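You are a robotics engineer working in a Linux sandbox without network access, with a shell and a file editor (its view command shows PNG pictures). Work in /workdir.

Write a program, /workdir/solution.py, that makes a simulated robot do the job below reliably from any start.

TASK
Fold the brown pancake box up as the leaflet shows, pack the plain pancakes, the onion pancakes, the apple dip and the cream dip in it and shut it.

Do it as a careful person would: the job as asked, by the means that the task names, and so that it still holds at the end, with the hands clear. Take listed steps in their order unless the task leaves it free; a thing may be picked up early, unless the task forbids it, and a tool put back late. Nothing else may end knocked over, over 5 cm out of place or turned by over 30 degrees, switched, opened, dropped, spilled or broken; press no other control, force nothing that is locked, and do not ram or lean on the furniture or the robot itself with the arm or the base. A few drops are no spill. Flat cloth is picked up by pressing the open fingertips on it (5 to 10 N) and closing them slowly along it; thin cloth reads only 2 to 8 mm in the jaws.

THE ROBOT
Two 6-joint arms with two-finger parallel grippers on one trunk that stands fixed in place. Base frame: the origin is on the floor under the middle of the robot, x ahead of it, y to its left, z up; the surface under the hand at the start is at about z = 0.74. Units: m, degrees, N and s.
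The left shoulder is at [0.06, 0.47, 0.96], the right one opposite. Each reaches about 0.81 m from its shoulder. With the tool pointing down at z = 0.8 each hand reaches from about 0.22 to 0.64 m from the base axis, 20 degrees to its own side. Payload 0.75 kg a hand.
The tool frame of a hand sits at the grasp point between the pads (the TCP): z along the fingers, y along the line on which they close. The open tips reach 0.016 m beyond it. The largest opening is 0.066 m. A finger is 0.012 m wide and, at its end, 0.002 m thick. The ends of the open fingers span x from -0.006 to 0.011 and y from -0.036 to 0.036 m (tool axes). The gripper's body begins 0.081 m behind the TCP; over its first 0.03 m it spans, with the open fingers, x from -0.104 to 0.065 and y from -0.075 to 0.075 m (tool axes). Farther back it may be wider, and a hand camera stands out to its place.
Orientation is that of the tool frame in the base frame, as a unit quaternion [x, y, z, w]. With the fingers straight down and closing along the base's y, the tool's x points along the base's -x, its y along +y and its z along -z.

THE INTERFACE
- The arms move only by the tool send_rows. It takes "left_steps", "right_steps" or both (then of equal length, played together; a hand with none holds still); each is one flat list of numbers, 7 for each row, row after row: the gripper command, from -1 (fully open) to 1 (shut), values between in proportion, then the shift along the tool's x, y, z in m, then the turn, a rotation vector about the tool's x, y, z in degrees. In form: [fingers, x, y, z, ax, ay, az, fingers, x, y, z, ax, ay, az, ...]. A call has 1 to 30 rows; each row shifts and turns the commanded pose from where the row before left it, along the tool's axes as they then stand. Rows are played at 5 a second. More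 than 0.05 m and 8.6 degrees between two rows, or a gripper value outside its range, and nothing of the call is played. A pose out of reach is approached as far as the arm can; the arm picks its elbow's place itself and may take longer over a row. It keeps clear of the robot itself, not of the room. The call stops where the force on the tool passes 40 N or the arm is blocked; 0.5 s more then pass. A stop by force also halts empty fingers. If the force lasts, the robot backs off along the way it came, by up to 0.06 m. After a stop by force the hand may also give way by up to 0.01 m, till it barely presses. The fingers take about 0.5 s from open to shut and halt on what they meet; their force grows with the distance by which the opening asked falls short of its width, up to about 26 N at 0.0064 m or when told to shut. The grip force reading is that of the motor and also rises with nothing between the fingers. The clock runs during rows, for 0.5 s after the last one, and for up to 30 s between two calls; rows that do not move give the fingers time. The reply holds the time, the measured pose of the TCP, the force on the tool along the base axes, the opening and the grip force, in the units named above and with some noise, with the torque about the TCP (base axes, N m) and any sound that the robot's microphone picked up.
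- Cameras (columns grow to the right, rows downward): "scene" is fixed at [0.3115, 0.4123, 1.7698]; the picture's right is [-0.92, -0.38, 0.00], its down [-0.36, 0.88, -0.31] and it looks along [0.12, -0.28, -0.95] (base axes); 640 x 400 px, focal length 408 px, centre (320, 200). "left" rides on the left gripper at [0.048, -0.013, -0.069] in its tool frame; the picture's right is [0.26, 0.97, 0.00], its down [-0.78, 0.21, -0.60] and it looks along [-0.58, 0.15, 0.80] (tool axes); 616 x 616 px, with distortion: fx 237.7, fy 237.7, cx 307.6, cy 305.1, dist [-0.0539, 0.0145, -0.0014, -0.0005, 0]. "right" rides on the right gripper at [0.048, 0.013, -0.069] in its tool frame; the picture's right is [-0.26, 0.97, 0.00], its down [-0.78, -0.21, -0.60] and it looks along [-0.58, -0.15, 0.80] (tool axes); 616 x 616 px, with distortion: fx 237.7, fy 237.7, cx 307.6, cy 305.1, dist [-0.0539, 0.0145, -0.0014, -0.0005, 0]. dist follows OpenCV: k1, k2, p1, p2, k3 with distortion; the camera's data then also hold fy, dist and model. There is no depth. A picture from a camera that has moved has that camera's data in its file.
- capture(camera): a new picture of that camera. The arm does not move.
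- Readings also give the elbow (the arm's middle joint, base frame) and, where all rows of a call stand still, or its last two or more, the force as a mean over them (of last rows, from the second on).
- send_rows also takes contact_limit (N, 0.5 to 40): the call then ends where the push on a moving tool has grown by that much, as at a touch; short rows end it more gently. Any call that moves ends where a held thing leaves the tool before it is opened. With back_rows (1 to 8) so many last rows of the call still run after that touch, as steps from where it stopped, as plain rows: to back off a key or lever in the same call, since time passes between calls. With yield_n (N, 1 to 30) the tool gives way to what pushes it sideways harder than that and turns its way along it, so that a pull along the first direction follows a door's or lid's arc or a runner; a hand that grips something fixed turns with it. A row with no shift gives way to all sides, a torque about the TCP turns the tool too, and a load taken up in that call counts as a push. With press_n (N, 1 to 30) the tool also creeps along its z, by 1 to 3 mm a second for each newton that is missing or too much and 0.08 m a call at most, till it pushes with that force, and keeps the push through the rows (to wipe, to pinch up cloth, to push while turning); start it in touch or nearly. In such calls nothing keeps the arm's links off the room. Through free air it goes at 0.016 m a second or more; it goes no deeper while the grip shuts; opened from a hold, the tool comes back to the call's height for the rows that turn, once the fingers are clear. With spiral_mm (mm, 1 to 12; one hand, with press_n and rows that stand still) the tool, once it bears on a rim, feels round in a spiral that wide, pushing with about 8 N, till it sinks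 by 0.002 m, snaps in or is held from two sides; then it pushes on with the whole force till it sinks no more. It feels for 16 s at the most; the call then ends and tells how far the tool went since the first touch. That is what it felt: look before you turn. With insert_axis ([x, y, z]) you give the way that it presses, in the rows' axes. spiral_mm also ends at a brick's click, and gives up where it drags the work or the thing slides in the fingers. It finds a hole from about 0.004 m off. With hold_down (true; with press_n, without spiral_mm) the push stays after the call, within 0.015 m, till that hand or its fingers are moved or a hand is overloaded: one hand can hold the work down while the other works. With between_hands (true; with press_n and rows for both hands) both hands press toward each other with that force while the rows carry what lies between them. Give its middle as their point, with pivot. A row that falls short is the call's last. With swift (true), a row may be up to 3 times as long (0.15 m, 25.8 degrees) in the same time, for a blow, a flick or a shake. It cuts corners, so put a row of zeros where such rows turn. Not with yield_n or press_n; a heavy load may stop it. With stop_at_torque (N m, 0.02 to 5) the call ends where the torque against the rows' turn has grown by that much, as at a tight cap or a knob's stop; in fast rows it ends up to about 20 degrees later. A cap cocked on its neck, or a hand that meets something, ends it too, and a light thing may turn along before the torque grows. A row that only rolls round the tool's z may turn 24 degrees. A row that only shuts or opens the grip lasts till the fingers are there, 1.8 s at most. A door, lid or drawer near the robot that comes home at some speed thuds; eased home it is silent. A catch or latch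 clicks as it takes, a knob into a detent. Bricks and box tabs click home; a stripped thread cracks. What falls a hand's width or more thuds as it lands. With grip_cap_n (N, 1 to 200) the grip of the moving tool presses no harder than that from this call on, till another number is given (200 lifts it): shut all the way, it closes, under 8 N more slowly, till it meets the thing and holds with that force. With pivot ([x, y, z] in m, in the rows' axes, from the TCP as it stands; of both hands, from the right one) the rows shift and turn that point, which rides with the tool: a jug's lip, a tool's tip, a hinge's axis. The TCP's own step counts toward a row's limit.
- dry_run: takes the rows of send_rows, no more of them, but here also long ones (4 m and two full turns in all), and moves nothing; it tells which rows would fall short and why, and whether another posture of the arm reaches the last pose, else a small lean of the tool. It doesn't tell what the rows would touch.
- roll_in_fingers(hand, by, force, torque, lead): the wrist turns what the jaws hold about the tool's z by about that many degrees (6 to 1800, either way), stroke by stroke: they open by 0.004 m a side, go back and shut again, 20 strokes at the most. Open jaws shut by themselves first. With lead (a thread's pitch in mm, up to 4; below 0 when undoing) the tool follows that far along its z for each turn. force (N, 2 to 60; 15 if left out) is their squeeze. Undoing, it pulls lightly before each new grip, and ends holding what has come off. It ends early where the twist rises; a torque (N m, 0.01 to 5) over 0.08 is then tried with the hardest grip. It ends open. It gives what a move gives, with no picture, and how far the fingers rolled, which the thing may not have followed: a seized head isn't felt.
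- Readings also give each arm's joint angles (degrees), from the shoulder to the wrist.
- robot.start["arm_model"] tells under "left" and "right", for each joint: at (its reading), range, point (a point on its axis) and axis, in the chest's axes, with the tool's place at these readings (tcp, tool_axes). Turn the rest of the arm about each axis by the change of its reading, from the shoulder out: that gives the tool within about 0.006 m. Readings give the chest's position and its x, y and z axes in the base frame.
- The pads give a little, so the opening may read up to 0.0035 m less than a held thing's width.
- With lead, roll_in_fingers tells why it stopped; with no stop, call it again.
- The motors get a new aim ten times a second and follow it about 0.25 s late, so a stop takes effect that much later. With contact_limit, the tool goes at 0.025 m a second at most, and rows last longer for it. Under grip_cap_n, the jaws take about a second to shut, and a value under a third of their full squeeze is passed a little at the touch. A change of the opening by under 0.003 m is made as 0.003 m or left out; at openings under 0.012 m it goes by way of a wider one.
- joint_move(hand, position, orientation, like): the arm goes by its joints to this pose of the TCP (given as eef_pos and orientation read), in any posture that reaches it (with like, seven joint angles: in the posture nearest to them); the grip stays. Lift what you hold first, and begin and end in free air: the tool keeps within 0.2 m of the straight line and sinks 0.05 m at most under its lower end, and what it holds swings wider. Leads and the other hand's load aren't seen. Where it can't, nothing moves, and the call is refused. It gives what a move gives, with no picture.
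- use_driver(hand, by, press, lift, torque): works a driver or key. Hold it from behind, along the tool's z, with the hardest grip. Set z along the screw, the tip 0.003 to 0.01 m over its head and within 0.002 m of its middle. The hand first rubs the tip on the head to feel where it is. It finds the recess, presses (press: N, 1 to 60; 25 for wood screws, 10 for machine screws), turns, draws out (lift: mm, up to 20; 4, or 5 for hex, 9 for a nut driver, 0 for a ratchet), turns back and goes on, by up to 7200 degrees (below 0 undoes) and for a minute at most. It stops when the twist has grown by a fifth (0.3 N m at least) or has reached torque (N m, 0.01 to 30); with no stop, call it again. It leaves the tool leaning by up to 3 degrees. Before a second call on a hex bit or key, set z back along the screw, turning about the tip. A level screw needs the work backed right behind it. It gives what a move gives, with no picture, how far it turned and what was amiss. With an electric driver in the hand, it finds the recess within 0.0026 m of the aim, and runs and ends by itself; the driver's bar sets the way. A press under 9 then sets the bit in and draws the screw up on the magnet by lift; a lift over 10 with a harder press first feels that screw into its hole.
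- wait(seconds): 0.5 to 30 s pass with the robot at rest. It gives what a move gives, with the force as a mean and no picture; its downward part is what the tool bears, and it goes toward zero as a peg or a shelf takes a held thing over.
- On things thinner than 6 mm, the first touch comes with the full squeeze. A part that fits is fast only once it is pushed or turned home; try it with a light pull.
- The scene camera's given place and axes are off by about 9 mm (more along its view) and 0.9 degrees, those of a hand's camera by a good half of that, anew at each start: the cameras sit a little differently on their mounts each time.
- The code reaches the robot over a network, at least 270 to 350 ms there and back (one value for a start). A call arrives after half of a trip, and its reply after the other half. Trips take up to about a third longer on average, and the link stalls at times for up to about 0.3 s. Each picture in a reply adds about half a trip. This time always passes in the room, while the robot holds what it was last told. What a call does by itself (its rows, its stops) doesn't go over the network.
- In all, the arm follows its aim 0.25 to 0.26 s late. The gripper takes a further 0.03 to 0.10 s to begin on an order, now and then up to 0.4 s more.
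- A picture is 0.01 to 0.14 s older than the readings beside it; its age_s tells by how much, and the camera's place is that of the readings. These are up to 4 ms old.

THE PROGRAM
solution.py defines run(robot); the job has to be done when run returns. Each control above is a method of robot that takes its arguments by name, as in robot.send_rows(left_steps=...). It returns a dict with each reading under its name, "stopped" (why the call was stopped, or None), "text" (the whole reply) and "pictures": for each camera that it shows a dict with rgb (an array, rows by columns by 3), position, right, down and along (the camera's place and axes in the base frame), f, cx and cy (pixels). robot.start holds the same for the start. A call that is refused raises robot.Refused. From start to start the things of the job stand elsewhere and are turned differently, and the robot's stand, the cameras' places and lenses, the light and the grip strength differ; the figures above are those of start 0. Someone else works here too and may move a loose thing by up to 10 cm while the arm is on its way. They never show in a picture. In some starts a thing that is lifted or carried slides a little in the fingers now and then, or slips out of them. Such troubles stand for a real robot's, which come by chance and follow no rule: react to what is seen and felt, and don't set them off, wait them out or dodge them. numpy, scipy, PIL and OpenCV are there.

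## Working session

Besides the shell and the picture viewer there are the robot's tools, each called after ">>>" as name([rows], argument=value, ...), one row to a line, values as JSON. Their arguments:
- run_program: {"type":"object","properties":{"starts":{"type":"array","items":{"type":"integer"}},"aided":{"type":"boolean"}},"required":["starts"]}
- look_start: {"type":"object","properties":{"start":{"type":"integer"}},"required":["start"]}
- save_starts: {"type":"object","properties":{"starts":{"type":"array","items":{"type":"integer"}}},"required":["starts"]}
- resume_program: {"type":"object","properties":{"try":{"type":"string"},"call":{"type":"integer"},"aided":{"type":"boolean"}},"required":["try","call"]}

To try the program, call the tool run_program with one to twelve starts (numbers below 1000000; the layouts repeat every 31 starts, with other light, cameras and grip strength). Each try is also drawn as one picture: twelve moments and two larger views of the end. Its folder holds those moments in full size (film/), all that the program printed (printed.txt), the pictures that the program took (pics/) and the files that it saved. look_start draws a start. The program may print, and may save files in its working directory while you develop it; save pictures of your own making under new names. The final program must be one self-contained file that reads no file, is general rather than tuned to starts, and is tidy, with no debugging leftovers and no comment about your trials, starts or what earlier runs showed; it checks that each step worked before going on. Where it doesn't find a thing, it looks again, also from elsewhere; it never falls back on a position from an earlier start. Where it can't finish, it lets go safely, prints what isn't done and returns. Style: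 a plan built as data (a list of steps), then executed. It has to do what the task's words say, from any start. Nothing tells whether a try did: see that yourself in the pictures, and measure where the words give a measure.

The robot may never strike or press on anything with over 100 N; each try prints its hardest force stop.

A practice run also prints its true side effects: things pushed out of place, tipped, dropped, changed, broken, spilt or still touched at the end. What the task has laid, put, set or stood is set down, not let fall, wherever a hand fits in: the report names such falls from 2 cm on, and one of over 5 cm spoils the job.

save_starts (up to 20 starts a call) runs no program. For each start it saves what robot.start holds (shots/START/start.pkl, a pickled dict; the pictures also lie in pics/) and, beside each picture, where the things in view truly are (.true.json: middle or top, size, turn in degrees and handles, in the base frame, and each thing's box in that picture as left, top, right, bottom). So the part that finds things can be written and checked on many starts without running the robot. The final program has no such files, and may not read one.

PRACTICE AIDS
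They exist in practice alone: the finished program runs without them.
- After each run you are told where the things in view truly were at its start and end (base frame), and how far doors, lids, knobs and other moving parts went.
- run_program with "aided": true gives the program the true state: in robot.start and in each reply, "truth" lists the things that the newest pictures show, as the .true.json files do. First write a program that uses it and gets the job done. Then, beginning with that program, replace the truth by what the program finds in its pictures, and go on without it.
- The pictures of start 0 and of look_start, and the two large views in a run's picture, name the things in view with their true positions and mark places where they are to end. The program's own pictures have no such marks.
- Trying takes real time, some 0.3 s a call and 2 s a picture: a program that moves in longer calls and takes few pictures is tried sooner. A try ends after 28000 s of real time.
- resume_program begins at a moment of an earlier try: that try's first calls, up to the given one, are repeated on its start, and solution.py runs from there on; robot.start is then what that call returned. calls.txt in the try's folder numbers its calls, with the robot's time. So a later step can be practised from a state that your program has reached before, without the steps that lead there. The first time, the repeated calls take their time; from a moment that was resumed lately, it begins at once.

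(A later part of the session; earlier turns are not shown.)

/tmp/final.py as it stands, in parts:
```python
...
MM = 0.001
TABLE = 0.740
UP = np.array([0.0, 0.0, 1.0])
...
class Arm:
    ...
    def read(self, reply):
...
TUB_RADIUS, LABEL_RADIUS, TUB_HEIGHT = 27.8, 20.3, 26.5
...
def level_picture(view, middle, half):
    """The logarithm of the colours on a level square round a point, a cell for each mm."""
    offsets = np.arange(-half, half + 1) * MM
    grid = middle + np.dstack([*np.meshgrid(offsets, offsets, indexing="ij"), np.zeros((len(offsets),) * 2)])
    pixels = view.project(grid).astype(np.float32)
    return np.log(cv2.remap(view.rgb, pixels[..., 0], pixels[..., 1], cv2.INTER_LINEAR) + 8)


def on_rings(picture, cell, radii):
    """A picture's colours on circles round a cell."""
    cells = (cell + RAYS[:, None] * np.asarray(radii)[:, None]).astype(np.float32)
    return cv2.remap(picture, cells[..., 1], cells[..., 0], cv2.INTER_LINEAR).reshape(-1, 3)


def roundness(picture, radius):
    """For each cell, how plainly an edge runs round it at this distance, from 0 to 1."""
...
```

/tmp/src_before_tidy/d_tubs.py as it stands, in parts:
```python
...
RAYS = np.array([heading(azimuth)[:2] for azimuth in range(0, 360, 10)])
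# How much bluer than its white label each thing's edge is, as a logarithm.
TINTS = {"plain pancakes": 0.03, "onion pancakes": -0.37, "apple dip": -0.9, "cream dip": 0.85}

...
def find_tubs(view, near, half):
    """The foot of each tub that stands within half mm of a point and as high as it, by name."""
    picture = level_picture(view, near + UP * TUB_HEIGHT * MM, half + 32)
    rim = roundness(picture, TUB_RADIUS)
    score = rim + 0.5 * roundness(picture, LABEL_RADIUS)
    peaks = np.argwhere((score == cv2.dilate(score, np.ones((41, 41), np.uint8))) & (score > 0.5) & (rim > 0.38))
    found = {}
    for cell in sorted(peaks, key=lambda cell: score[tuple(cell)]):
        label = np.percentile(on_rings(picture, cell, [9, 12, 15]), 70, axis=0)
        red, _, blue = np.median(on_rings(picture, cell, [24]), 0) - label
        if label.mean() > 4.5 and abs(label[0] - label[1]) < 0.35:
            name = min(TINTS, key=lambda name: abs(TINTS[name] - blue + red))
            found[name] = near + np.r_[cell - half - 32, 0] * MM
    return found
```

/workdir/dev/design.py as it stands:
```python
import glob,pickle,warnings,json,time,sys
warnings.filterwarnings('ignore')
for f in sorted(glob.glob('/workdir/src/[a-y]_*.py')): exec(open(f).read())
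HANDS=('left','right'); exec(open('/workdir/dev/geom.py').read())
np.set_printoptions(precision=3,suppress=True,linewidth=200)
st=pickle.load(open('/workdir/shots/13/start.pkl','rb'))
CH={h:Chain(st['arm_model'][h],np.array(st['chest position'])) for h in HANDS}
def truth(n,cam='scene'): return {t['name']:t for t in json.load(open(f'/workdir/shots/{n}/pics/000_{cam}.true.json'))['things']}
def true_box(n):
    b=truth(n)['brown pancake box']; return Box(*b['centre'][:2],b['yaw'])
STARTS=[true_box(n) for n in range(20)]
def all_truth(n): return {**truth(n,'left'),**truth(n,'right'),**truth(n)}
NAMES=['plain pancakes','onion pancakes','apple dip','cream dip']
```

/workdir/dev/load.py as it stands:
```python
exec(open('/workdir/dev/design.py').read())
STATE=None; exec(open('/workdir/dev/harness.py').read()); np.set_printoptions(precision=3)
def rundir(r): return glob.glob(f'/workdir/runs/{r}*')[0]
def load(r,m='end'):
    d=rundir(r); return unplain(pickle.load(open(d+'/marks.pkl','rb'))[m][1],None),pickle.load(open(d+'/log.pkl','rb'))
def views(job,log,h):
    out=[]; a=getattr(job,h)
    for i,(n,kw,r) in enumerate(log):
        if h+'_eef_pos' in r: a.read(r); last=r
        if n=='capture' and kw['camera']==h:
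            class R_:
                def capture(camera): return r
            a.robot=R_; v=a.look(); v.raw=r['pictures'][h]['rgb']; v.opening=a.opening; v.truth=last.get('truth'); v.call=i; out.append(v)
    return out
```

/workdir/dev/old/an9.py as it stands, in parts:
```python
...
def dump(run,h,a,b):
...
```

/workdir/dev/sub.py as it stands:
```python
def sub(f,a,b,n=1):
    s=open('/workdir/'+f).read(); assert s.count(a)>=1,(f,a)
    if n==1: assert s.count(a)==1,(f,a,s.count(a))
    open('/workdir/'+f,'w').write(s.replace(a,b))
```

View /tmp/a.png

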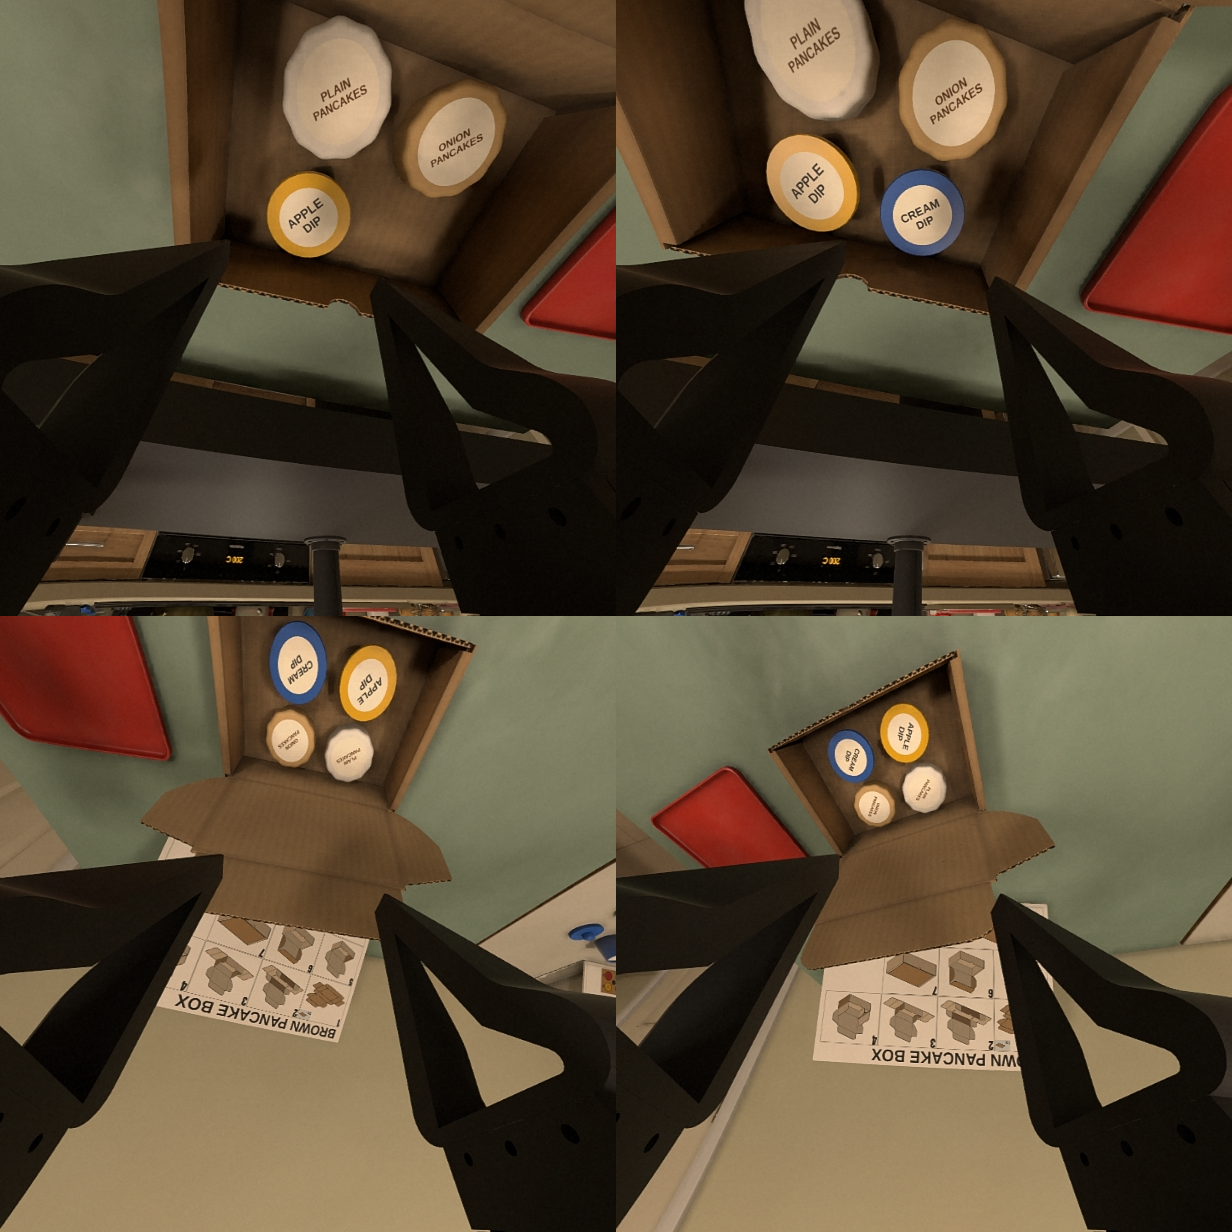

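```bash
cd /workdir && ls runs | tail -30 | tr '\n' ' '; ls shots | tr '\n' ' '; ls dev ex | tr '\n' ' '; cat > dev/tint.py <<'E'
exec(open('/workdir/dev/load.py').read())
import sys
def cands(view, near, half):
    picture = level_picture(view, near + UP * TUB_HEIGHT * MM, half + 32)
    rim = roundness(picture, TUB_RADIUS)
    score = rim + 0.5 * roundness(picture, LABEL_RADIUS)
    peaks = np.argwhere((score == cv2.dilate(score, np.ones((41, 41), np.uint8))) & (score > 0.5) & (rim > 0.38))
    out=[]
    for cell in peaks:
        label = np.percentile(on_rings(picture, cell, [9, 12, 15]), 70, axis=0)
        d = np.median(on_rings(picture, cell, [24]), 0) - label
        out.append((near + np.r_[cell - half - 32, 0] * MM, score[tuple(cell)], rim[tuple(cell)], label, d, picture[max(cell[0]-32,0):cell[0]+33, max(cell[1]-32,0):cell[1]+33]))
    return out
rows=[]
for run in sys.argv[1:]:
    try:
        d=rundir(run); marks=pickle.load(open(d+'/marks.pkl','rb'))
        m=[k for k in marks if k.rstrip("'") in('26','27','28','29','30','end')]
        job,log=load(run,m[0])
    except Exception as e:
        print(run,'skip',e); continue
    for h in('left','right'):
        for v in views(job,log,h):
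            if h=='right' and v.call<45 or v.call>len(log)-260 :
                near=np.array([0.40,0.05,TABLE+0.003])
                for c in cands(v,near,250):
                    rows.append((run,h,v.call,*c))
    print(run,len(rows),flush=True)
pickle.dump(rows,open('/tmp/tint.pkl','wb'))
E
```

```text
045_start13 046_start13 047_start13 048_start13 049_start13 050_start13 051_start13 052_start13 053_start13 054_start2 055_start2 056_start2 057_start2 058_start2 059_start2 060_start9 061_start1 062_start11 063_start18 064_start18 065_start18 066_start18 067_start18 068_start12 069_start20 070_start21 071_start52 072_start22 072_start23 072_start24 0 1 10 11 12 13 14 15 16 17 18 19 2 3 4 5 6 7 8 9 dev: budget.py calls.py cam.py design.py flags.sh flat.py geom.py harness.py jerr.py load.py margin.py margin2.py mock.py mont.py old ov.py reach2.py rect.py src_ctx10 stubs.py sub.py t_acc.py t_acc2.py t_blank.py t_ear.py t_ear2.py t_ear3.py t_ear4.py t_fold.py t_loc.py t_search.py t_tub.py t_w.py  ex: a.py b.py c.py cal.py d.py e.py early.py f.py full.py g.py h.py i.py j.py k.py l.py lib.py m.py moved.py n.py o.py p.py part.py part2.py q.py r.py slide.py t_hold.py 
```

```bash
cd /workdir && cat dev/t_tub.py | head -40; time python3 dev/tint.py 072_start22 071_start52 069_start20 068_start12 062_start11 061_start1 060_start9 059_start2 2>&1 | tail
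```

```text
exec(open('/workdir/dev/load.py').read())
rows=[]
def test(tag,v,T,near,half,off=(0,0),tol=45):
    for foot,rim,sc,lab,edge in find_tubs(v,near,half):
        ks=[k for k in NAMES if k in T]
        k=min(ks,key=lambda k:np.linalg.norm(foot[:2]+off-T[k]['centre'][:2])) if ks else None
        d=(foot[:2]+off-T[k]['centre'][:2])/MM if ks else np.array([99,99])
        rows.append((tag,k if np.linalg.norm(d)<tol else '-',d,rim,sc,lab,edge))
for n in range(20):
    s=pickle.load(open(f'/workdir/shots/{n}/start.pkl','rb')); test(f's{n}',View(s['pictures']['right']),all_truth(n),np.array([0.45,-0.15,0.744]),200)
j,log=load('047_start13')
for h in HANDS:
    for v in views(j,log,h):
        T={t['name']:t for t in (log[v.call][2].get('truth') or v.truth or [])}
        c=v.place+v.axes[:,2]*0.1; test(f'{h[0]}{v.call}',v,T,np.array([c[0],c[1],0.743]),130,np.array([0.0062,-0.0046]),12)
pickle.dump(rows,open('/tmp/rows.pkl','wb'))
for k in NAMES+['-']:
    R=[r for r in rows if r[1]==k]; f=lambda g:np.percentile([g(r) for r in R],[0,5,50,95,100]).round(2)
    print(k,len(R),'rim',f(lambda r:r[3]),'sc',f(lambda r:r[4]),'\n  lum',f(lambda r:r[5].mean()),'r-g',f(lambda r:r[5][0]-r[5][1]),'b-g',f(lambda r:r[5][2]-r[5][1]),'\n  tint',f(lambda r:r[6][2]-r[6][0]),'eg',f(lambda r:r[6][1]))
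for r in sorted([r for r in rows if r[1]=='-'],key=lambda r:-r[4])[:14]: print(r[0],r[2].round(),round(r[3],2),round(r[4],2),r[5].round(1),r[6].round(2))
print([(r[0],r[1][:2],tuple(r[2].round().astype(int).tolist())) for r in rows if r[1]!='-' and r[0][0]!='s'])
072_start22 140
071_start52 251
069_start20 386
068_start12 458
062_start11 540
061_start1 577
060_start9 610
059_start2 671
real	9m16.640s
user	8m46.869s
sys	0m40.873s
```

```bash
cd /workdir && python3 - <<'E'
import pickle,numpy as np,cv2
rows=pickle.load(open('/tmp/tint.pkl','rb'))
rows=[r for r in rows if r[6].mean()>4.5 and abs(r[6][0]-r[6][1])<0.35 and r[8].shape==(65,65,3)]
rows.sort(key=lambda r:r[7][2]-r[7][0])
print(len(rows))
W=np.full((900,1400,3),255,np.uint8)
for r in rows:
    t=r[7][2]-r[7][0]; y=r[7][0]
    u=int((t+1.6)/3.0*1400); v=int((0.4-y)/1.6*900)
    im=np.clip(np.exp(r[8])-8,0,255).astype(np.uint8); im=cv2.resize(im,(22,22),interpolation=cv2.INTER_AREA)
    if 11<=u<1389 and 11<=v<889: W[v-11:v+11,u-11:u+11]=im
for t in np.arange(-1.4,1.4,0.2):
    u=int((t+1.6)/3.0*1400); cv2.putText(W,f'{t:.1f}',(u-15,890),0,0.45,(0,0,0)); cv2.line(W,(u,865),(u,875),(0,0,0))
for y in np.arange(-1.1,0.4,0.1):
    v=int((0.4-y)/1.6*900); cv2.putText(W,f'{y:.1f}',(2,v+4),0,0.45,(0,0,0))
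cv2.imwrite('/tmp/a.png',W[...,::-1])
E
```

```text
639
```

View /tmp/a.png

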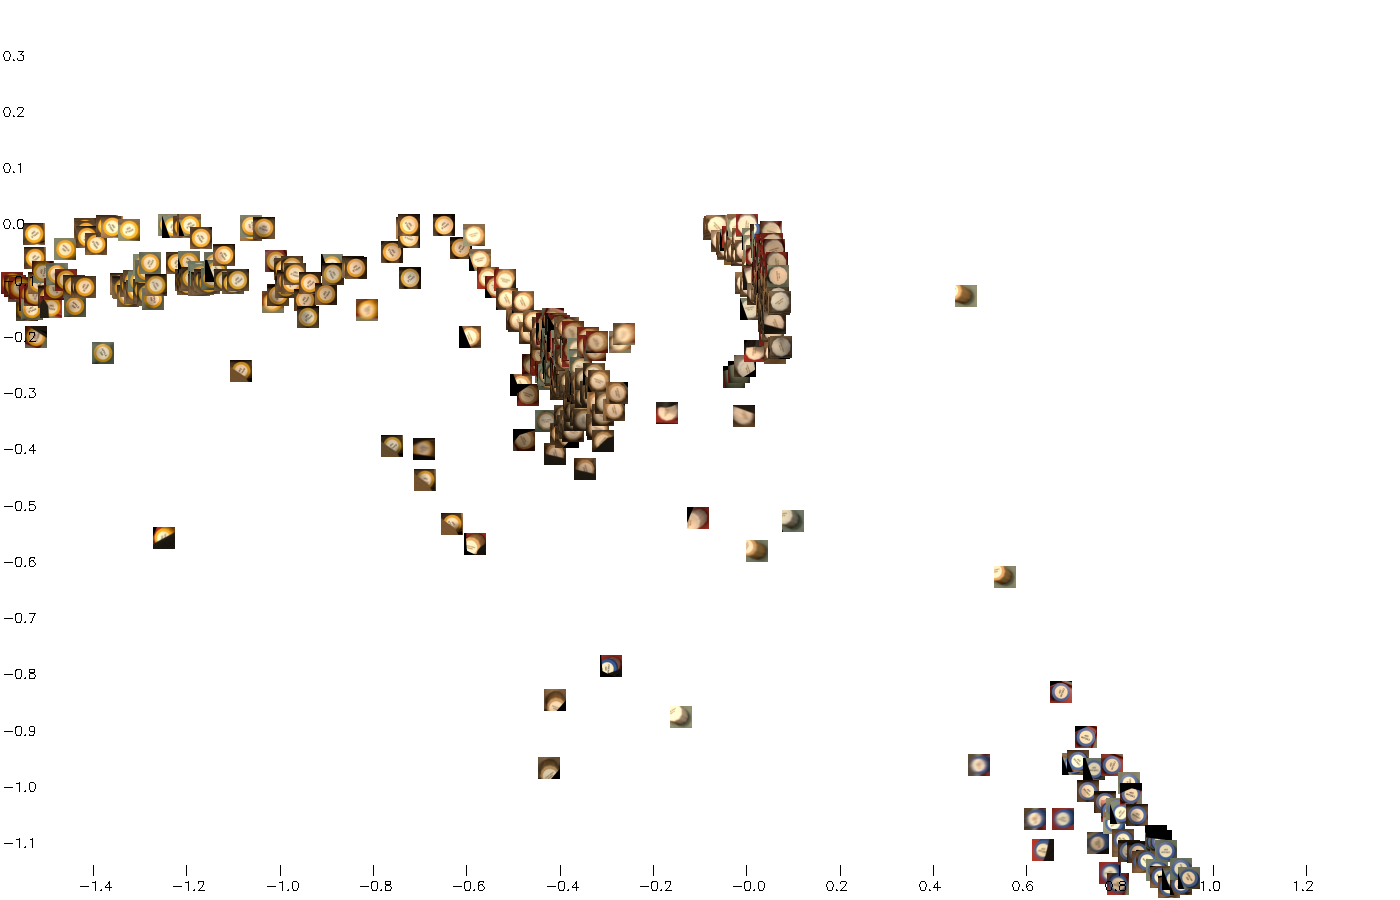

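```bash
cd /workdir && python3 - <<'E'
import pickle,numpy as np,cv2
rows=pickle.load(open('/tmp/tint.pkl','rb'))
rows=[r for r in rows if r[6].mean()>4.5 and abs(r[6][0]-r[6][1])<0.35 and r[8].shape==(65,65,3)]
rows.sort(key=lambda r:r[7][2]-r[7][0])
R=[r for r in rows if -0.9<r[7][2]-r[7][0]<-0.47]
W=np.full((170*((len(R)+8)//9),150*9,3),255,np.uint8)
for i,r in enumerate(R):
    im=np.clip(np.exp(r[8])-8,0,255).astype(np.uint8); im=cv2.resize(im,(130,130))
    y,x=i//9*170,i%9*150
    W[y:y+130,x:x+130]=im
    cv2.putText(W,f'{i} {r[0][:3]} {r[1][0]}{r[2]} s{r[4]:.2f}',(x,y+142),0,0.4,(0,0,0))
    cv2.putText(W,' '.join(f'{a:.2f}' for a in r[7]),(x,y+156),0,0.4,(0,0,0))
    print(i,r[0],r[1],r[2],(np.exp(r[6])-8).round(),(np.exp(r[6]+r[7])-8).round(),round(r[7][2]-r[7][0],2),round(r[4],2),round(r[5],2))
cv2.imwrite('/tmp/a.png',W[...,::-1])
E
```

```text
0 069_start20 left 439 [247. 232. 194.] [229. 173.  69.] -0.89 0.77 0.47
1 069_start20 left 473 [207. 190. 160.] [189. 141.  55.] -0.88 1.18 0.81
2 068_start12 left 467 [210. 191. 161.] [194. 147.  59.] -0.84 1.15 0.78
3 059_start2 left 358 [236. 198. 159.] [218. 152.  59.] -0.84 1.21 0.85
4 061_start1 left 450 [191. 163. 127.] [32. 25.  4.] -0.82 0.6 0.4
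5 060_start9 left 13 [247. 211. 160.] [211. 151.  56.] -0.81 0.92 0.6
6 071_start52 left 502 [237. 202. 162.] [225. 162.  68.] -0.76 1.18 0.85
7 068_start12 left 559 [204. 187. 159.] [135. 101.  45.] -0.76 0.74 0.49
8 071_start52 left 485 [254. 219. 172.] [253. 179.  79.] -0.73 1.15 0.81
9 062_start11 left 549 [255. 235. 192.] [249. 181.  87.] -0.72 1.2 0.85
10 071_start52 left 506 [255. 234. 184.] [255. 191.  85.] -0.72 1.18 0.85
11 068_start12 left 484 [221. 201. 171.] [200. 156.  71.] -0.72 1.2 0.86
12 059_start2 right 281 [177. 147. 113.] [116.  82.  33.] -0.69 0.78 0.45
13 062_start11 left 624 [218. 190. 157.] [136.  96.  45.] -0.69 0.66 0.43
14 059_start2 left 306 [255. 227. 183.] [254. 184.  92.] -0.65 1.17 0.85
15 071_start52 left 581 [245. 215. 170.] [141.  95.  48.] -0.63 0.69 0.45
16 072_start22 left 493 [224. 189. 151.] [214. 156.  75.] -0.61 1.18 0.87
17 071_start52 left 506 [255. 255. 207.] [207. 149.  90.] -0.59 0.65 0.43
18 071_start52 left 415 [255. 255. 216.] [250. 184. 115.] -0.58 0.92 0.59
19 071_start52 right 33 [253. 237. 187.] [140.  97.  54.] -0.58 0.59 0.48
20 071_start52 left 413 [255. 246. 204.] [239. 173. 104.] -0.57 1.01 0.65
21 071_start52 right 23 [255. 245. 201.] [231. 170. 101.] -0.55 1.12 0.76
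22 071_start52 right 25 [237. 225. 184.] [212. 156.  93.] -0.54 1.16 0.8
23 071_start52 right 29 [255. 247. 201.] [230. 172. 105.] -0.52 1.04 0.7
24 071_start52 left 508 [255. 247. 196.] [222. 161.  99.] -0.51 1.07 0.71
25 071_start52 left 538 [255. 238. 191.] [214. 155.  95.] -0.49 1.15 0.79
26 071_start52 left 522 [255. 237. 189.] [213. 154.  94.] -0.49 1.13 0.77
27 071_start52 left 447 [255. 231. 183.] [189. 136.  81.] -0.48 0.64 0.41
28 071_start52 left 487 [255. 248. 196.] [221. 164. 102.] -0.48 1.05 0.72
29 061_start1 left 450 [147. 125.  95.] [98. 69. 36.] -0.48 0.8 0.45
```

View /tmp/a.png

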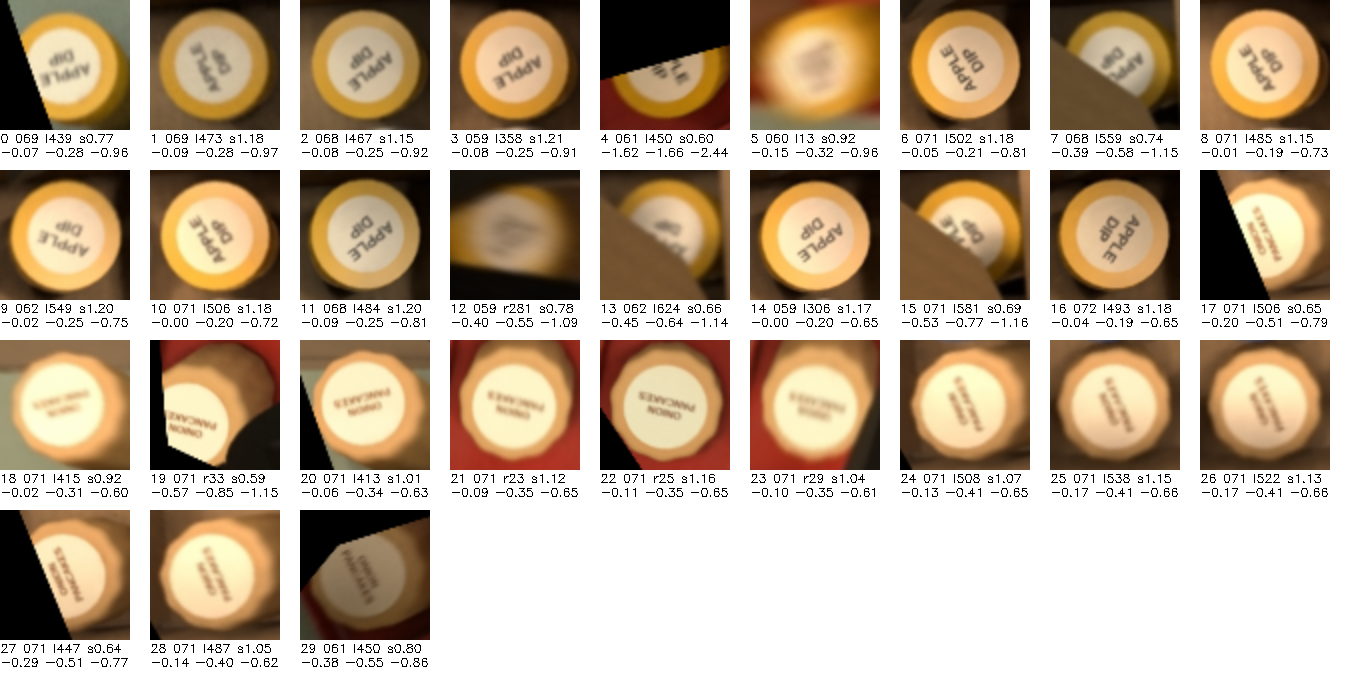

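```bash
cd /workdir && python3 - <<'E'
import pickle,numpy as np,cv2
rows=pickle.load(open('/tmp/tint.pkl','rb'))
rows=[r for r in rows if r[6].mean()>4.5 and abs(r[6][0]-r[6][1])<0.35 and r[8].shape==(65,65,3)]
W=np.full((900,1400,3),255,np.uint8)
cl={'apple':[], 'onion':[], 'plain':[], 'cream':[]}
for r in rows:
    t=r[7][2]-r[7][1]; y=r[4]; old=r[7][2]-r[7][0]
    k='apple' if old<-0.6 else 'onion' if old<-0.2 else 'plain' if old<0.3 else 'cream'
    if y>0.8: cl[k].append(t)
    u=int((t+1.0)/2.0*1400); v=int((1.35-y)/0.9*860)
    im=np.clip(np.exp(r[8])-8,0,255).astype(np.uint8); im=cv2.resize(im,(22,22),interpolation=cv2.INTER_AREA)
    if 11<=u<1389 and 11<=v<889: W[v-11:v+11,u-11:u+11]=im
for t in np.arange(-0.9,1,0.1):
    u=int((t+1.0)/2.0*1400); cv2.putText(W,f'{t:.1f}',(u-15,890),0,0.45,(0,0,0)); cv2.line(W,(u,865),(u,875),(0,0,0))
for y in np.arange(0.5,1.35,0.1):
    v=int((1.35-y)/0.9*860); cv2.putText(W,f'{y:.1f}',(2,v+4),0,0.45,(0,0,0))
cv2.imwrite('/tmp/a.png',W[...,::-1])
for k in cl: print(k,len(cl[k]),np.percentile(cl[k],[0,2,10,50,90,98,100]).round(2))
E
```

```text
apple 138 [-1.96 -1.76 -1.52 -1.09 -0.76 -0.52 -0.45]
onion 132 [-0.31 -0.3  -0.28 -0.24 -0.2  -0.18 -0.14]
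plain 134 [0.02 0.03 0.04 0.05 0.05 0.06 0.06]
cream 128 [0.34 0.44 0.52 0.61 0.64 0.67 0.68]
```

View /tmp/a.png

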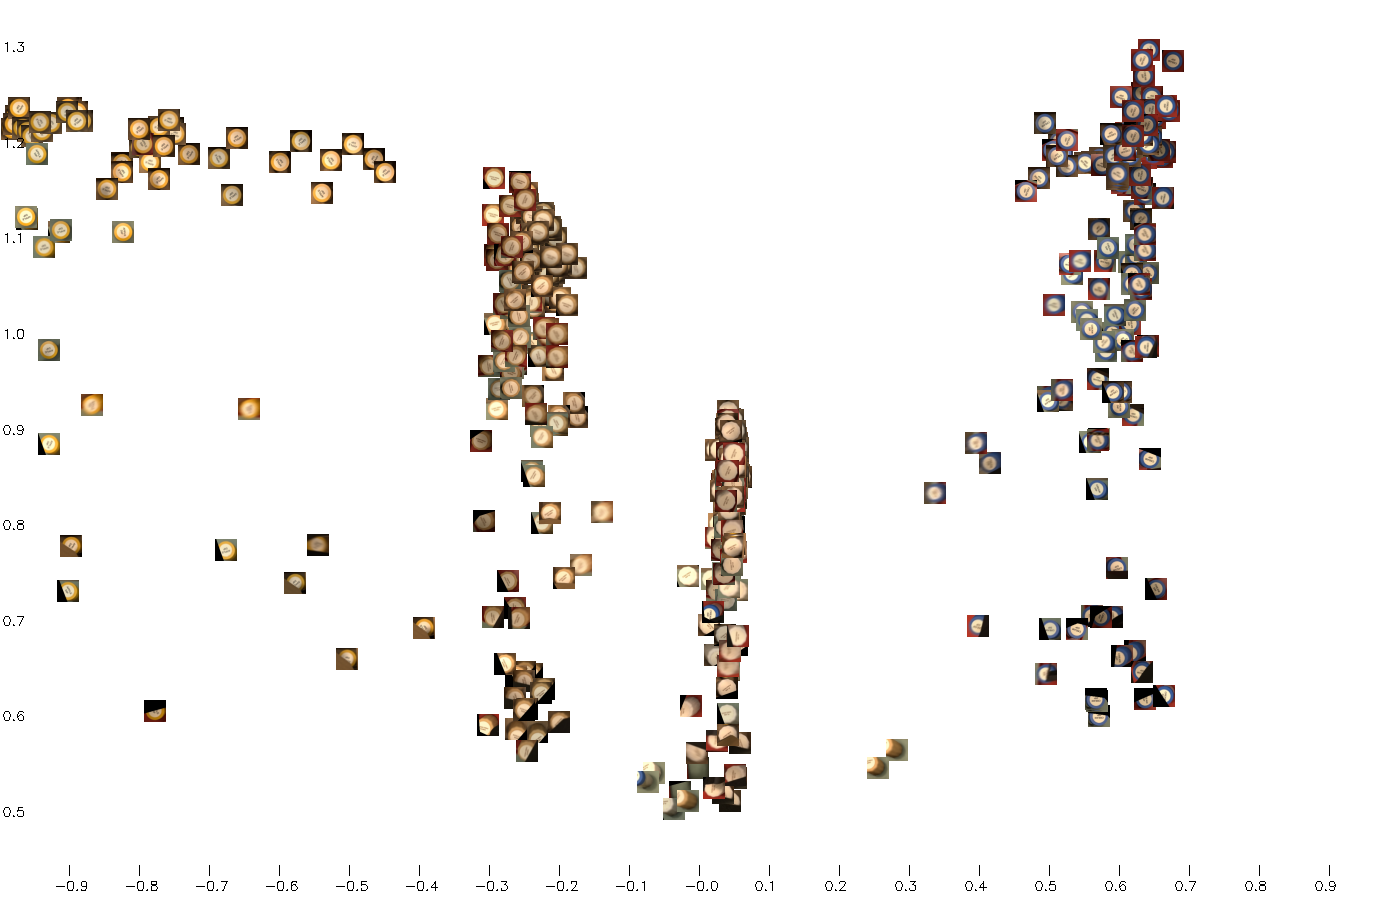

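```bash
cd /workdir && python3 - <<'E'
import pickle,numpy as np,cv2
rows=pickle.load(open('/tmp/tint.pkl','rb'))
rows=[r for r in rows if r[6].mean()>4.5 and abs(r[6][0]-r[6][1])<0.35 and r[8].shape==(65,65,3)]
R=[r for r in rows if r[4]<0.72 and -0.12<r[7][2]-r[7][1]<0.32]
R.sort(key=lambda r:r[4])
W=np.full((170*((len(R)+8)//9),150*9,3),255,np.uint8)
for i,r in enumerate(R):
    im=np.clip(np.exp(r[8])-8,0,255).astype(np.uint8); im=cv2.resize(im,(130,130))
    y,x=i//9*170,i%9*150
    W[y:y+130,x:x+130]=im
    cv2.putText(W,f'{r[0][:3]} {r[1][0]}{r[2]} s{r[4]:.2f} r{r[5]:.2f}',(x,y+142),0,0.36,(0,0,0))
    cv2.putText(W,' '.join(f'{a:.2f}' for a in r[7]),(x,y+156),0,0.4,(0,0,0))
cv2.imwrite('/tmp/a.png',W[...,::-1])
E
```

```text
(no output)
```

View /tmp/a.png

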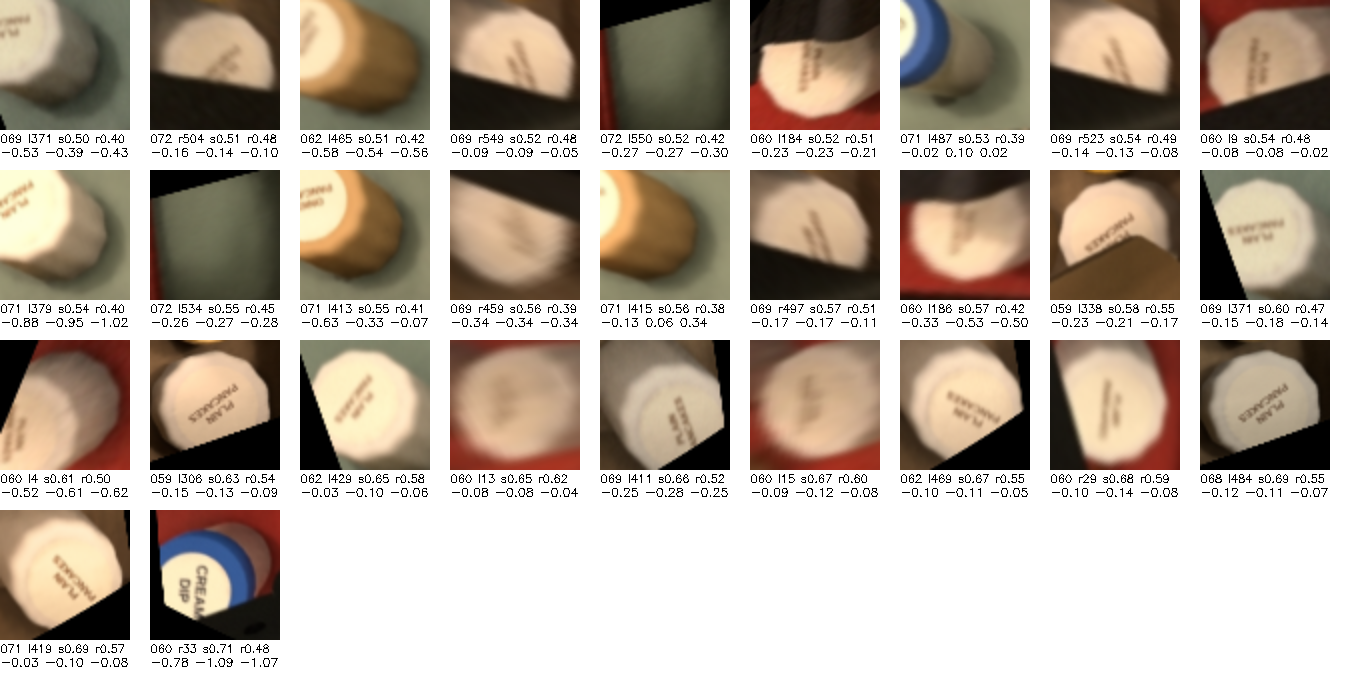

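```bash
cd /workdir && python3 - <<'E'
exec(open('/workdir/dev/sub.py').read())
sub('src/d_tubs.py','''# How much bluer than its white label each thing's edge is, as a logarithm.
TINTS = {"plain pancakes": 0.03, "onion pancakes": -0.37, "apple dip": -0.9, "cream dip": 0.85}''','''# Blue over green at each thing's edge, compared with its white label, as a logarithm.
TINTS = {"plain pancakes": 0.04, "onion pancakes": -0.24, "apple dip": -0.5, "cream dip": 0.55}''')
sub('src/d_tubs.py','(score > 0.5) & (rim > 0.38)','(score > 0.6) & (rim > 0.42)')
sub('src/d_tubs.py','red, _, blue = np.median','_, green, blue = np.median')
sub('src/d_tubs.py','- blue + red))','- blue + green))')
E
cat src/f_fold.py
```

```text
# ---------------------------------------------------------------- folding

BENCH = Box(0.423, 0.295, -81)  # where the first end of the box is folded
TURNED = Box(0.405, 0.188, 95, mirror=-1)  # and where the second
SPRUNG_SIDE = {"left outer": 50, "left rim": 42, "left inner": 33}  # an end wall that is creased but not yet locked
PAD = np.array([2.5, 0.0, 6.0]) * MM

# Ways to hold the box down: place, hand's angles, gap, which edge of the fingertips bears, and force.
HOLDS = {"flap": ((210, -24, CARD), (165, 53, 90), 60, (5, 0), 16),
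         "wall": ((86, -16, 63), (178, 35, 90), 60, (5, 0), 24),
         "rim": ((100, -15, 66), (178, 10, -90), 60, (-5, 0), 24)}


def sprung(angle):
    """Where a crease comes to rest after it has been bent so far."""
    return 0.572 * max(angle - 12.6, 0)


def flat(x, y, z=0.0):
    return np.array([x, y, z]) * MM


def prying(box, panel, edge, slope, azimuth, dip, gap, depth=13):
    """The lower finger under a panel: its pad at the panel's edge, or its tip on the face once that is steeper."""
    inset = depth * (slope > dip)
    spot = np.array(edge) - np.multiply(PANELS[panel][1], inset)
    pad = fingertip(-1, gap) - flat(0, 0, depth - inset)
    return Pose(box.on(panel, *spot, 0), box.pointing(azimuth, dip), gap, pad)


class Folder(Finder):
    def steer(self, way, **options):
        """Lead the working hand through pairs of the box's state and the hand's pose."""
        self.worker.move(*[pose for _, pose in way], **options)
        self.box = way[-1][0]

    def lead(self, panel, grasp, *states, lift=0):
        """Take the box through these states by a panel that the left hand holds."""
        way = [(self.box, None)]
        for state in states:
            way += [(box, box.carry(panel, grasp).but(shift=UP * lift * MM)) for box in way[-1][0].toward(state)]
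        self.steer(way[1:])
        require(self.left.opening > 0.8, f"the {panel} slipped from the fingers")

    def approach(self, pose, run_up, ahead=0):
        """Bring the left hand to a pose from above the walls, the last part along its fingers."""
        above = pose.backed(run_up).aloft()
        self.worker.travel(above.but(shift=self.box.axes @ flat(0, -ahead)))
        self.worker.move(above, pose.backed(run_up), pose, step=14)

    def retreat(self, run_up):
        back = self.worker.goal.backed(run_up)
        self.worker.move(back, back.aloft(), step=16)

    def pinch_up(self, panel, edge, azimuth, side, gap, force, angle=52):
        """Raise a flat flap between one fingertip at its edge and one pressed down at its crease."""
        arm, inward, shove = self.left, heading(azimuth), 3
        level = np.degrees((CARD - 0.3) / gap)

        def grasp(depth, height, tilt, push=0):
            axes = turn(np.cross(inward, UP), tilt) @ frame(-UP, inward * side)
            return Pose(flat(*edge, height) + inward * depth * MM, axes, gap, fingertip(-side, gap), -UP * push)

        def pose(*values):
            return self.box.carry("floor", grasp(*values))

        require(self.locate([arm.look_from(pose(-8, 50, 8))]), "the box has been moved")
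        arm.move(pose(-8, 3, 8), step=10)
        arm.move(pose(-6, 0, 8), pose(shove, 0, 8), pose(shove, 0, level), pose(shove, 0, level, 1.7 * force),
                 step=2.5, rest=1)
        arm.grip(0, rows=5, cap=force)
        self.box = self.box.shifted(*inward[:2] * shove)
        say("pinched")
        shut = grasp(0, 0, level, 1.7 * force).but(gap=0)
        self.lead(panel, shut, self.box.but({panel: angle}))
        say("raised")
        require(arm.opening > gap - 15, f"the {panel} slipped from the fingers")
        self.lead(panel, shut, self.box.but({panel: sprung(angle) + 4}))
        self.box = self.box.but({panel: sprung(angle)})
        say("eased")
        arm.play([(arm.goal.but(gap=FULL_GAP, push=-UP * 5), arm.q_goal)] * 3, grip_cap_n=200)
        arm.move(arm.goal.backed(20).but(shift=UP * 0.005), arm.goal.backed(20).but(shift=UP * 0.06), step=12)
        say("off")

    def raise_back_wall(self):
        """Take the box by its raised back ear, draw it to the bench and stand the back wall up with it."""
        arm, ear = self.left, "left back ear"

        def grasp(slant, gap=0):
            return Pose(flat(-136, 106, CARD / 2), pointing(-slant, 0), gap, PAD)

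        def way_in(slant):
            around = self.box.carry(ear, grasp(slant, 44))
            run_up = -unit(around.axes[:, 2] * [1, 1, 0]) * 0.05
            return around.but(shift=run_up + UP * 0.06), around.but(shift=run_up + UP * 0.004), around

        self.box = self.box.but({ear: 42})
        slant = next((slant for slant in (40, 30, 20, 10, 0, -10) if arm.slack(*way_in(slant)) > 4), -20)
        arm.travel(way_in(slant)[0])
        arm.move(*way_in(slant)[1:], step=10)
        say("around")
        arm.grip(0, rows=4)
        say("gripped")
        require(arm.opening > 0.8, f"the {ear} was missed")
        far = max(self.box.outline(name)[:, 0].max() for name in PANELS)
        turned = self.box.but({ear: 42}, y=BENCH.y, yaw=BENCH.yaw)
        turned.x = min(0.40, turned.x + far - turned.outline("tuck")[:, 0].max())
        self.lead(ear, grasp(slant), turned, lift=2)
        if slant < 40:
            arm.grip(12)
            arm.move(turned.carry(ear, grasp(40, 12)))
            arm.grip(0)
        say("turned")
        for wall, angle in [(10, 40), (25, 27), (45, 7), (62, 0)]:
            self.lead(ear, grasp(40), turned.but({"back wall": wall, ear: angle}), lift=4)
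            say(f"{wall} {angle}")
        self.lead(ear, grasp(40), self.box.but(x=BENCH.x), lift=4)
        self.hold("flap")
        over_and_back = [(110, 0), (132, -7), (110, 0), (70, 4)]
        self.lead(ear, grasp(40), *[self.box.but({"back wall": w, ear: e}) for w, e in over_and_back], lift=2)
        say("eased")
        self.box = self.box.but({"back wall": 56, ear: 5})
        arm.grip(30)
        back = arm.goal.backed(60)
        arm.move(back, back.but(shift=self.box.axes @ flat(0, -100)).aloft())
        say("released")

    def hold(self, where):
        """Press the right end of the box down with the other hand."""
        arm = self.worker.partner
        place, angles, gap, inset, force = HOLDS[where]
        pose = Pose(self.box.at(*place), self.box.pointing(*angles), gap, TIP - flat(*inset))
        arm.travel(pose.backed(70).but(shift=UP * 0.03))
        self.holder, self.held = arm, where
        arm.move(pose.but(shift=UP * 0.008))
        arm.move(pose, pose.but(push=-UP * force), step=2.5, rest=1)
        say("hold", arm)

    def unhold(self):
        arm, pose = self.holder, self.holder.goal.but(push=(0, 0, 0))
        self.holder = self.held = None
        arm.move(pose, pose.but(shift=UP * 0.02), step=7)
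        arm.move(pose.backed(70).but(shift=UP * 0.03))
        if arm is self.right:
            arm.travel(REST["right"])

    def stroke(self, panel, pose_at, *folds, step=4):
        """Push a panel through these folds; pose_at gives the hand's pose for each state of the box."""
        boxes = [self.box.but({panel: fold}) for a, b in zip(folds, folds[1:]) for fold in sweep(a, b, step)]
        self.steer([(box, pose_at(box)) for box in boxes])

    def behind_wall(self, wall):
        """Where the fingertip has to be to push a long wall inward, for each state of the box."""
        def front(box):
            fold = box.folds[wall]
            return prying(box, wall, (55, -WALL_EDGE), fold, 90, ramp(fold, [30, 60, 90, 130], [76, 80, 85, 72]), 44,
                          ramp(fold, [120, 140], [13, 9]))

        def back(box):
            fold = box.folds[wall]
            axes = box.pointing(ramp(fold, [45, 70, 95, 122], [4, -12, -12, -25]),
                                ramp(fold, [95, 122, 134], [25, 55, 68]))
            spot = ramp(fold, [120, 134], [-135, -78]), ramp(fold, [120, 134], [212, 123])
            return Pose(box.on(wall, *spot, ramp(fold, [95, 122], [-9, -3])), axes, 0)

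        return {"front wall": front, "back wall": back}[wall]

    def push_wall(self, wall, end, beyond=0):
        """Push a long wall over to an angle, or so many mm beyond where its ears bear on the floor.
        Let it come back gently."""
        pose_at, start = self.behind_wall(wall), np.clip(self.box.folds[wall] - 10, 14, 70)
        if wall == "front wall":
            self.approach(pose_at(self.box.but({wall: start})).but(shift=self.box.axes @ flat(0, -8)), 0)
        else:
            self.approach(pose_at(self.box.but({wall: start})), 90)
        say("behind")
        self.stroke(wall, pose_at, start, end, step=3)
        if beyond:
            say("over")
            push = -UP - 0.22 * self.box.axes[:, 1] * PANELS[wall][1][1]
            first, *harder = [pose_at(self.box.but({wall: fold})).but(push=push * ramp(fold, [144, 152], [19, 24]))
                              for fold in sweep(144, 166, 1.5)]
            self.left.press([first])
            bearing = self.left.point()
            self.left.press(harder, lambda: np.linalg.norm(self.left.point() - bearing) > beyond * MM)
        say("bent")
        self.stroke(wall, pose_at, end, min(end, 98))
        self.stroke(wall, pose_at, min(end, 98), 76, step=2)
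        say("eased")
        self.box = self.box.but({wall: 87})
        self.retreat(30 if wall == "front wall" else 110)
        if wall == "front wall":
            self.left.move(self.left.goal.but(shift=self.box.axes @ flat(-150, 0)), step=30)

    def crease_wall(self, wall):
        """Bend a long wall over, further each time, till it stays upright."""
        near_ear, far_ear = (f"{side} {wall.split()[0]} ear" for side in SIDES)
        for beyond in (7.5, 5, 5):
            self.push_wall(wall, 142, beyond)
            self.box = self.box.but({near_ear: -22})
            self.inspect(wall, near_ear)
            self.box = self.box.but({far_ear: self.box.folds[near_ear]})
            if self.box.folds[wall] > 87:
                return

    def stand_walls(self):
        """Push the long walls upright again where they lean out, or their ears would stand too high."""
        ends = {"front wall": 94, "back wall": 90}
        for _ in range(3):
            leaning = [wall for wall in ends if self.box.folds[wall] < 86.5]
            for wall in leaning:
                self.push_wall(wall, ends[wall])
                ends[wall] += 3
            if leaning:
                self.inspect(*ends)

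    def swing_ear(self, end, most=160):
        """Sweep an ear into the box, so far that it springs back to a right angle."""
        ear, s = f"left {end} ear", {"front": -1, "back": 1}[end]

        def pose_at(box):
            fold = box.folds[ear]
            if end == "front":
                axes = box.pointing(ramp(fold, [-45, 0, 110, 130, 160], [-12, -5, 0, -7, -22]),
                                    ramp(fold, [0, 150], [62, 56]), ramp(fold, [-30, 80], [80, 0]))
            else:
                axes = box.pointing(ramp(fold, [-45, -10, 0, 130, 160], [2, -10, -10, 10, 20]),
                                    ramp(fold, [-30, 0, 90], [50, 43, 52]), lean=ramp(fold, [0, 90], [0, 20]))
            y, straight = s * ramp(fold, [-45, -10], [104, 85]), box.but({ear: max(fold, 0)})
            outward = box.on(ear, -EAR_EDGE, y) - straight.on(ear, -EAR_EDGE, y)
            return Pose(straight.on(ear, -149, y, -ramp(fold, [0, 50], [12, 4])) + outward, axes, 0)

        start = min(self.box.folds[ear], 0) - 14
        self.approach(pose_at(self.box.but({ear: start})), 70, 80 * (end == "back"))
        say("behind")
        self.stroke(ear, pose_at, start, most, step=5)
        self.left.grip(0)
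        say("swung")
        self.stroke(ear, pose_at, most, 75, step=4)
        say("eased")
        self.box = self.box.but({ear: 91})
        self.retreat(70)

    def square_ear(self, end):
        """Nip an ear for a moment where it has to stand."""
        y, lean = {"front": (-20, 4), "back": (19, 14)}[end]
        pose = Pose(self.box.at(-100.5, y, 30), self.box.pointing(0, 90, 0, lean), 56)
        self.left.travel(pose.backed(60))
        self.left.move(pose, step=12, rest=1)
        self.left.grip(0, rows=4)
        say("nipped")
        nipped = self.left.opening
        self.left.grip(24)
        self.left.move(self.left.goal.backed(60), step=12)
        self.left.move(self.left.goal.but(shift=self.box.axes @ flat(-60, -30, 20)))
        require(nipped > 0.8, f"the {end} ear does not stand in its place")

    def fork(self, x, z, dip, gap=0):
        """The fingers one over the other across the left end of the box, with the upper one's tip at x, z."""
        mirror = self.box.mirror
        axes = self.box.pointing(0, dip, 90 + 90 * mirror, 10)
        return Pose(self.box.at(x, -20, z), axes, gap, fingertip(-mirror, gap))

    def raise_side(self):
        """Raise the outer wall, lay the inner wall over it and press the crease between them."""
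        arm, fork = self.left, self.fork
        self.approach(fork(-245, 10, 42), 30)
        arm.move(fork(-224, 13, 42), step=6)
        arc = [(angle, ramp(angle, [6, 15, 30], [121, 114, 106])) for angle in sweep(6, 94, 4)]
        arm.move(*[fork(-SIDE_CREASE - r * cos(a), CARD / 2 + r * sin(a), ramp(a, [50, 94], [42, 34])) for a, r in arc])
        say("raised")
        arm.move(fork(-83, 100, 28), fork(-69, 93, 20), fork(-64, 83, 16), fork(-63, 77, 16), step=3, rest=1)
        say("over")
        arm.press([fork(*pose).but(push=self.box.axes @ [0.35, 0, -1] * force)
                   for *pose, force in [(-61, 74, 16, 14), (-60, 72, 16, 20), (-58, 67, 23, 20), (-56, 61.5, 30, 20)]])
        say("ironed")
        arm.move(fork(-59, 76, 16), fork(-75, 90, 16), fork(-120, 100, 20), step=5)
        say("off")
        self.box = self.box.but(SPRUNG_SIDE)

    def straddle(self, x, z, dip):
        """The fork opened so far that its lower finger lies on the outer wall."""
        gap = (x + 105.3) / sin(dip) if dip < 90 else (x + 105.3) * sin(dip) + (z - 65) * cos(dip)
        return self.fork(x, z, dip, min(gap, FULL_GAP))

    def roll_side(self):
        """Roll the inner wall down into the box with one finger while the other holds the outer wall up."""
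        arm, fork = self.left, self.fork
        arm.clicks = 0
        arm.move(fork(-150, 115, 28, FULL_GAP), step=10)
        arm.move(fork(-112, 95, 30, FULL_GAP), fork(-87, 96, 35, FULL_GAP), fork(-66, 88, 45, 63), step=6)
        arm.move(*[self.straddle(*p) for p in [(-57, 75, 58), (-53, 60, 74), (-57, 43, 90), (-66, 29, 101)]], step=4)
        say("rolled")
        arm.move(self.straddle(-77, 19, 108), step=4)
        say("low")
        arm.move(self.straddle(-95, 25, 108), step=3)
        say("closed")
        arm.grip(0)
        say("squeezed")
        arm.grip(0, cap=2)
        arm.move(fork(-106.5, 24, 100), fork(-100, 22, 90), fork(-100, 17, 90), step=2, rest=2)
        say("seated")
        arm.grip(40)
        self.retreat(60)
        say("off")

    def press_side(self):
        """Press the wall's rim down so that the tabs click into the floor."""
        arm = self.left
        pose = Pose(self.box.at(-98, -15, 64), self.box.pointing(0, 90, -90), 44)
        arm.travel(pose.backed(50))
        arm.move(pose.backed(6), step=10)
        arm.move(pose, step=2)
        arm.press([pose.but(push=-UP * force) for force in sweep(19, 34, 3)],
                  lambda: arm.clicks > 1 and arm.force[2] > 27)
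        arm.move(pose, pose.backed(50), step=10)
        arm.move(pose.backed(60).but(shift=self.box.axes @ flat(-120, -40)))
        require(arm.clicks, "the tabs did not click")
        self.box = self.box.but({"front wall": 89.6, "back wall": 89.6, "left front ear": 90, "left back ear": 90,
                                 "left outer": 90, "left rim": 90, "left inner": 90})

    def carry_box(self, x, y, angle):
        """Take the box by its left wall and put it down elsewhere, turned clockwise by an angle."""
        arm = self.left
        grasp = Pose(flat(-100, -20, 36), pointing(0, 90, 90 + 90 * self.box.mirror, 10), 0)
        around = self.box.carry("floor", grasp.but(gap=34))
        arm.travel(around.backed(60))
        arm.move(around, step=12)
        arm.grip(0)
        say("gripped")
        require(arm.opening > 4, "the end wall was missed")
        arm.move(arm.goal.but(shift=UP * 0.006))
        self.lead("floor", grasp, self.box.but(x=x, y=y, yaw=self.box.yaw - angle), lift=6)
        say("carried")
        arm.move(self.box.carry("floor", grasp), step=3, rest=1)
        arm.grip(30)
        arm.move(arm.goal.backed(60), step=12)
        say("down")

    def move_box(self, onto):
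        """Put the box in a place, unless it stands there. Turned round, its other end is called the left one."""
        angle = (self.box.yaw - onto.yaw + 90) % 360 - 90
        astray = abs(angle) > 4 or np.hypot(self.box.x - onto.x, self.box.y - onto.y) > 12 * MM
        if astray:
            self.carry_box(onto.x, onto.y, angle)
        if self.box.mirror != onto.mirror:
            self.box = self.box.mirrored()
        if astray:
            self.left.move(self.left.goal.but(shift=self.box.axes @ flat(-80, -75, 60)))
            self.inspect(*[ear for ear in ("left back ear", "left front ear") if self.box.folds[ear] < 45])
```

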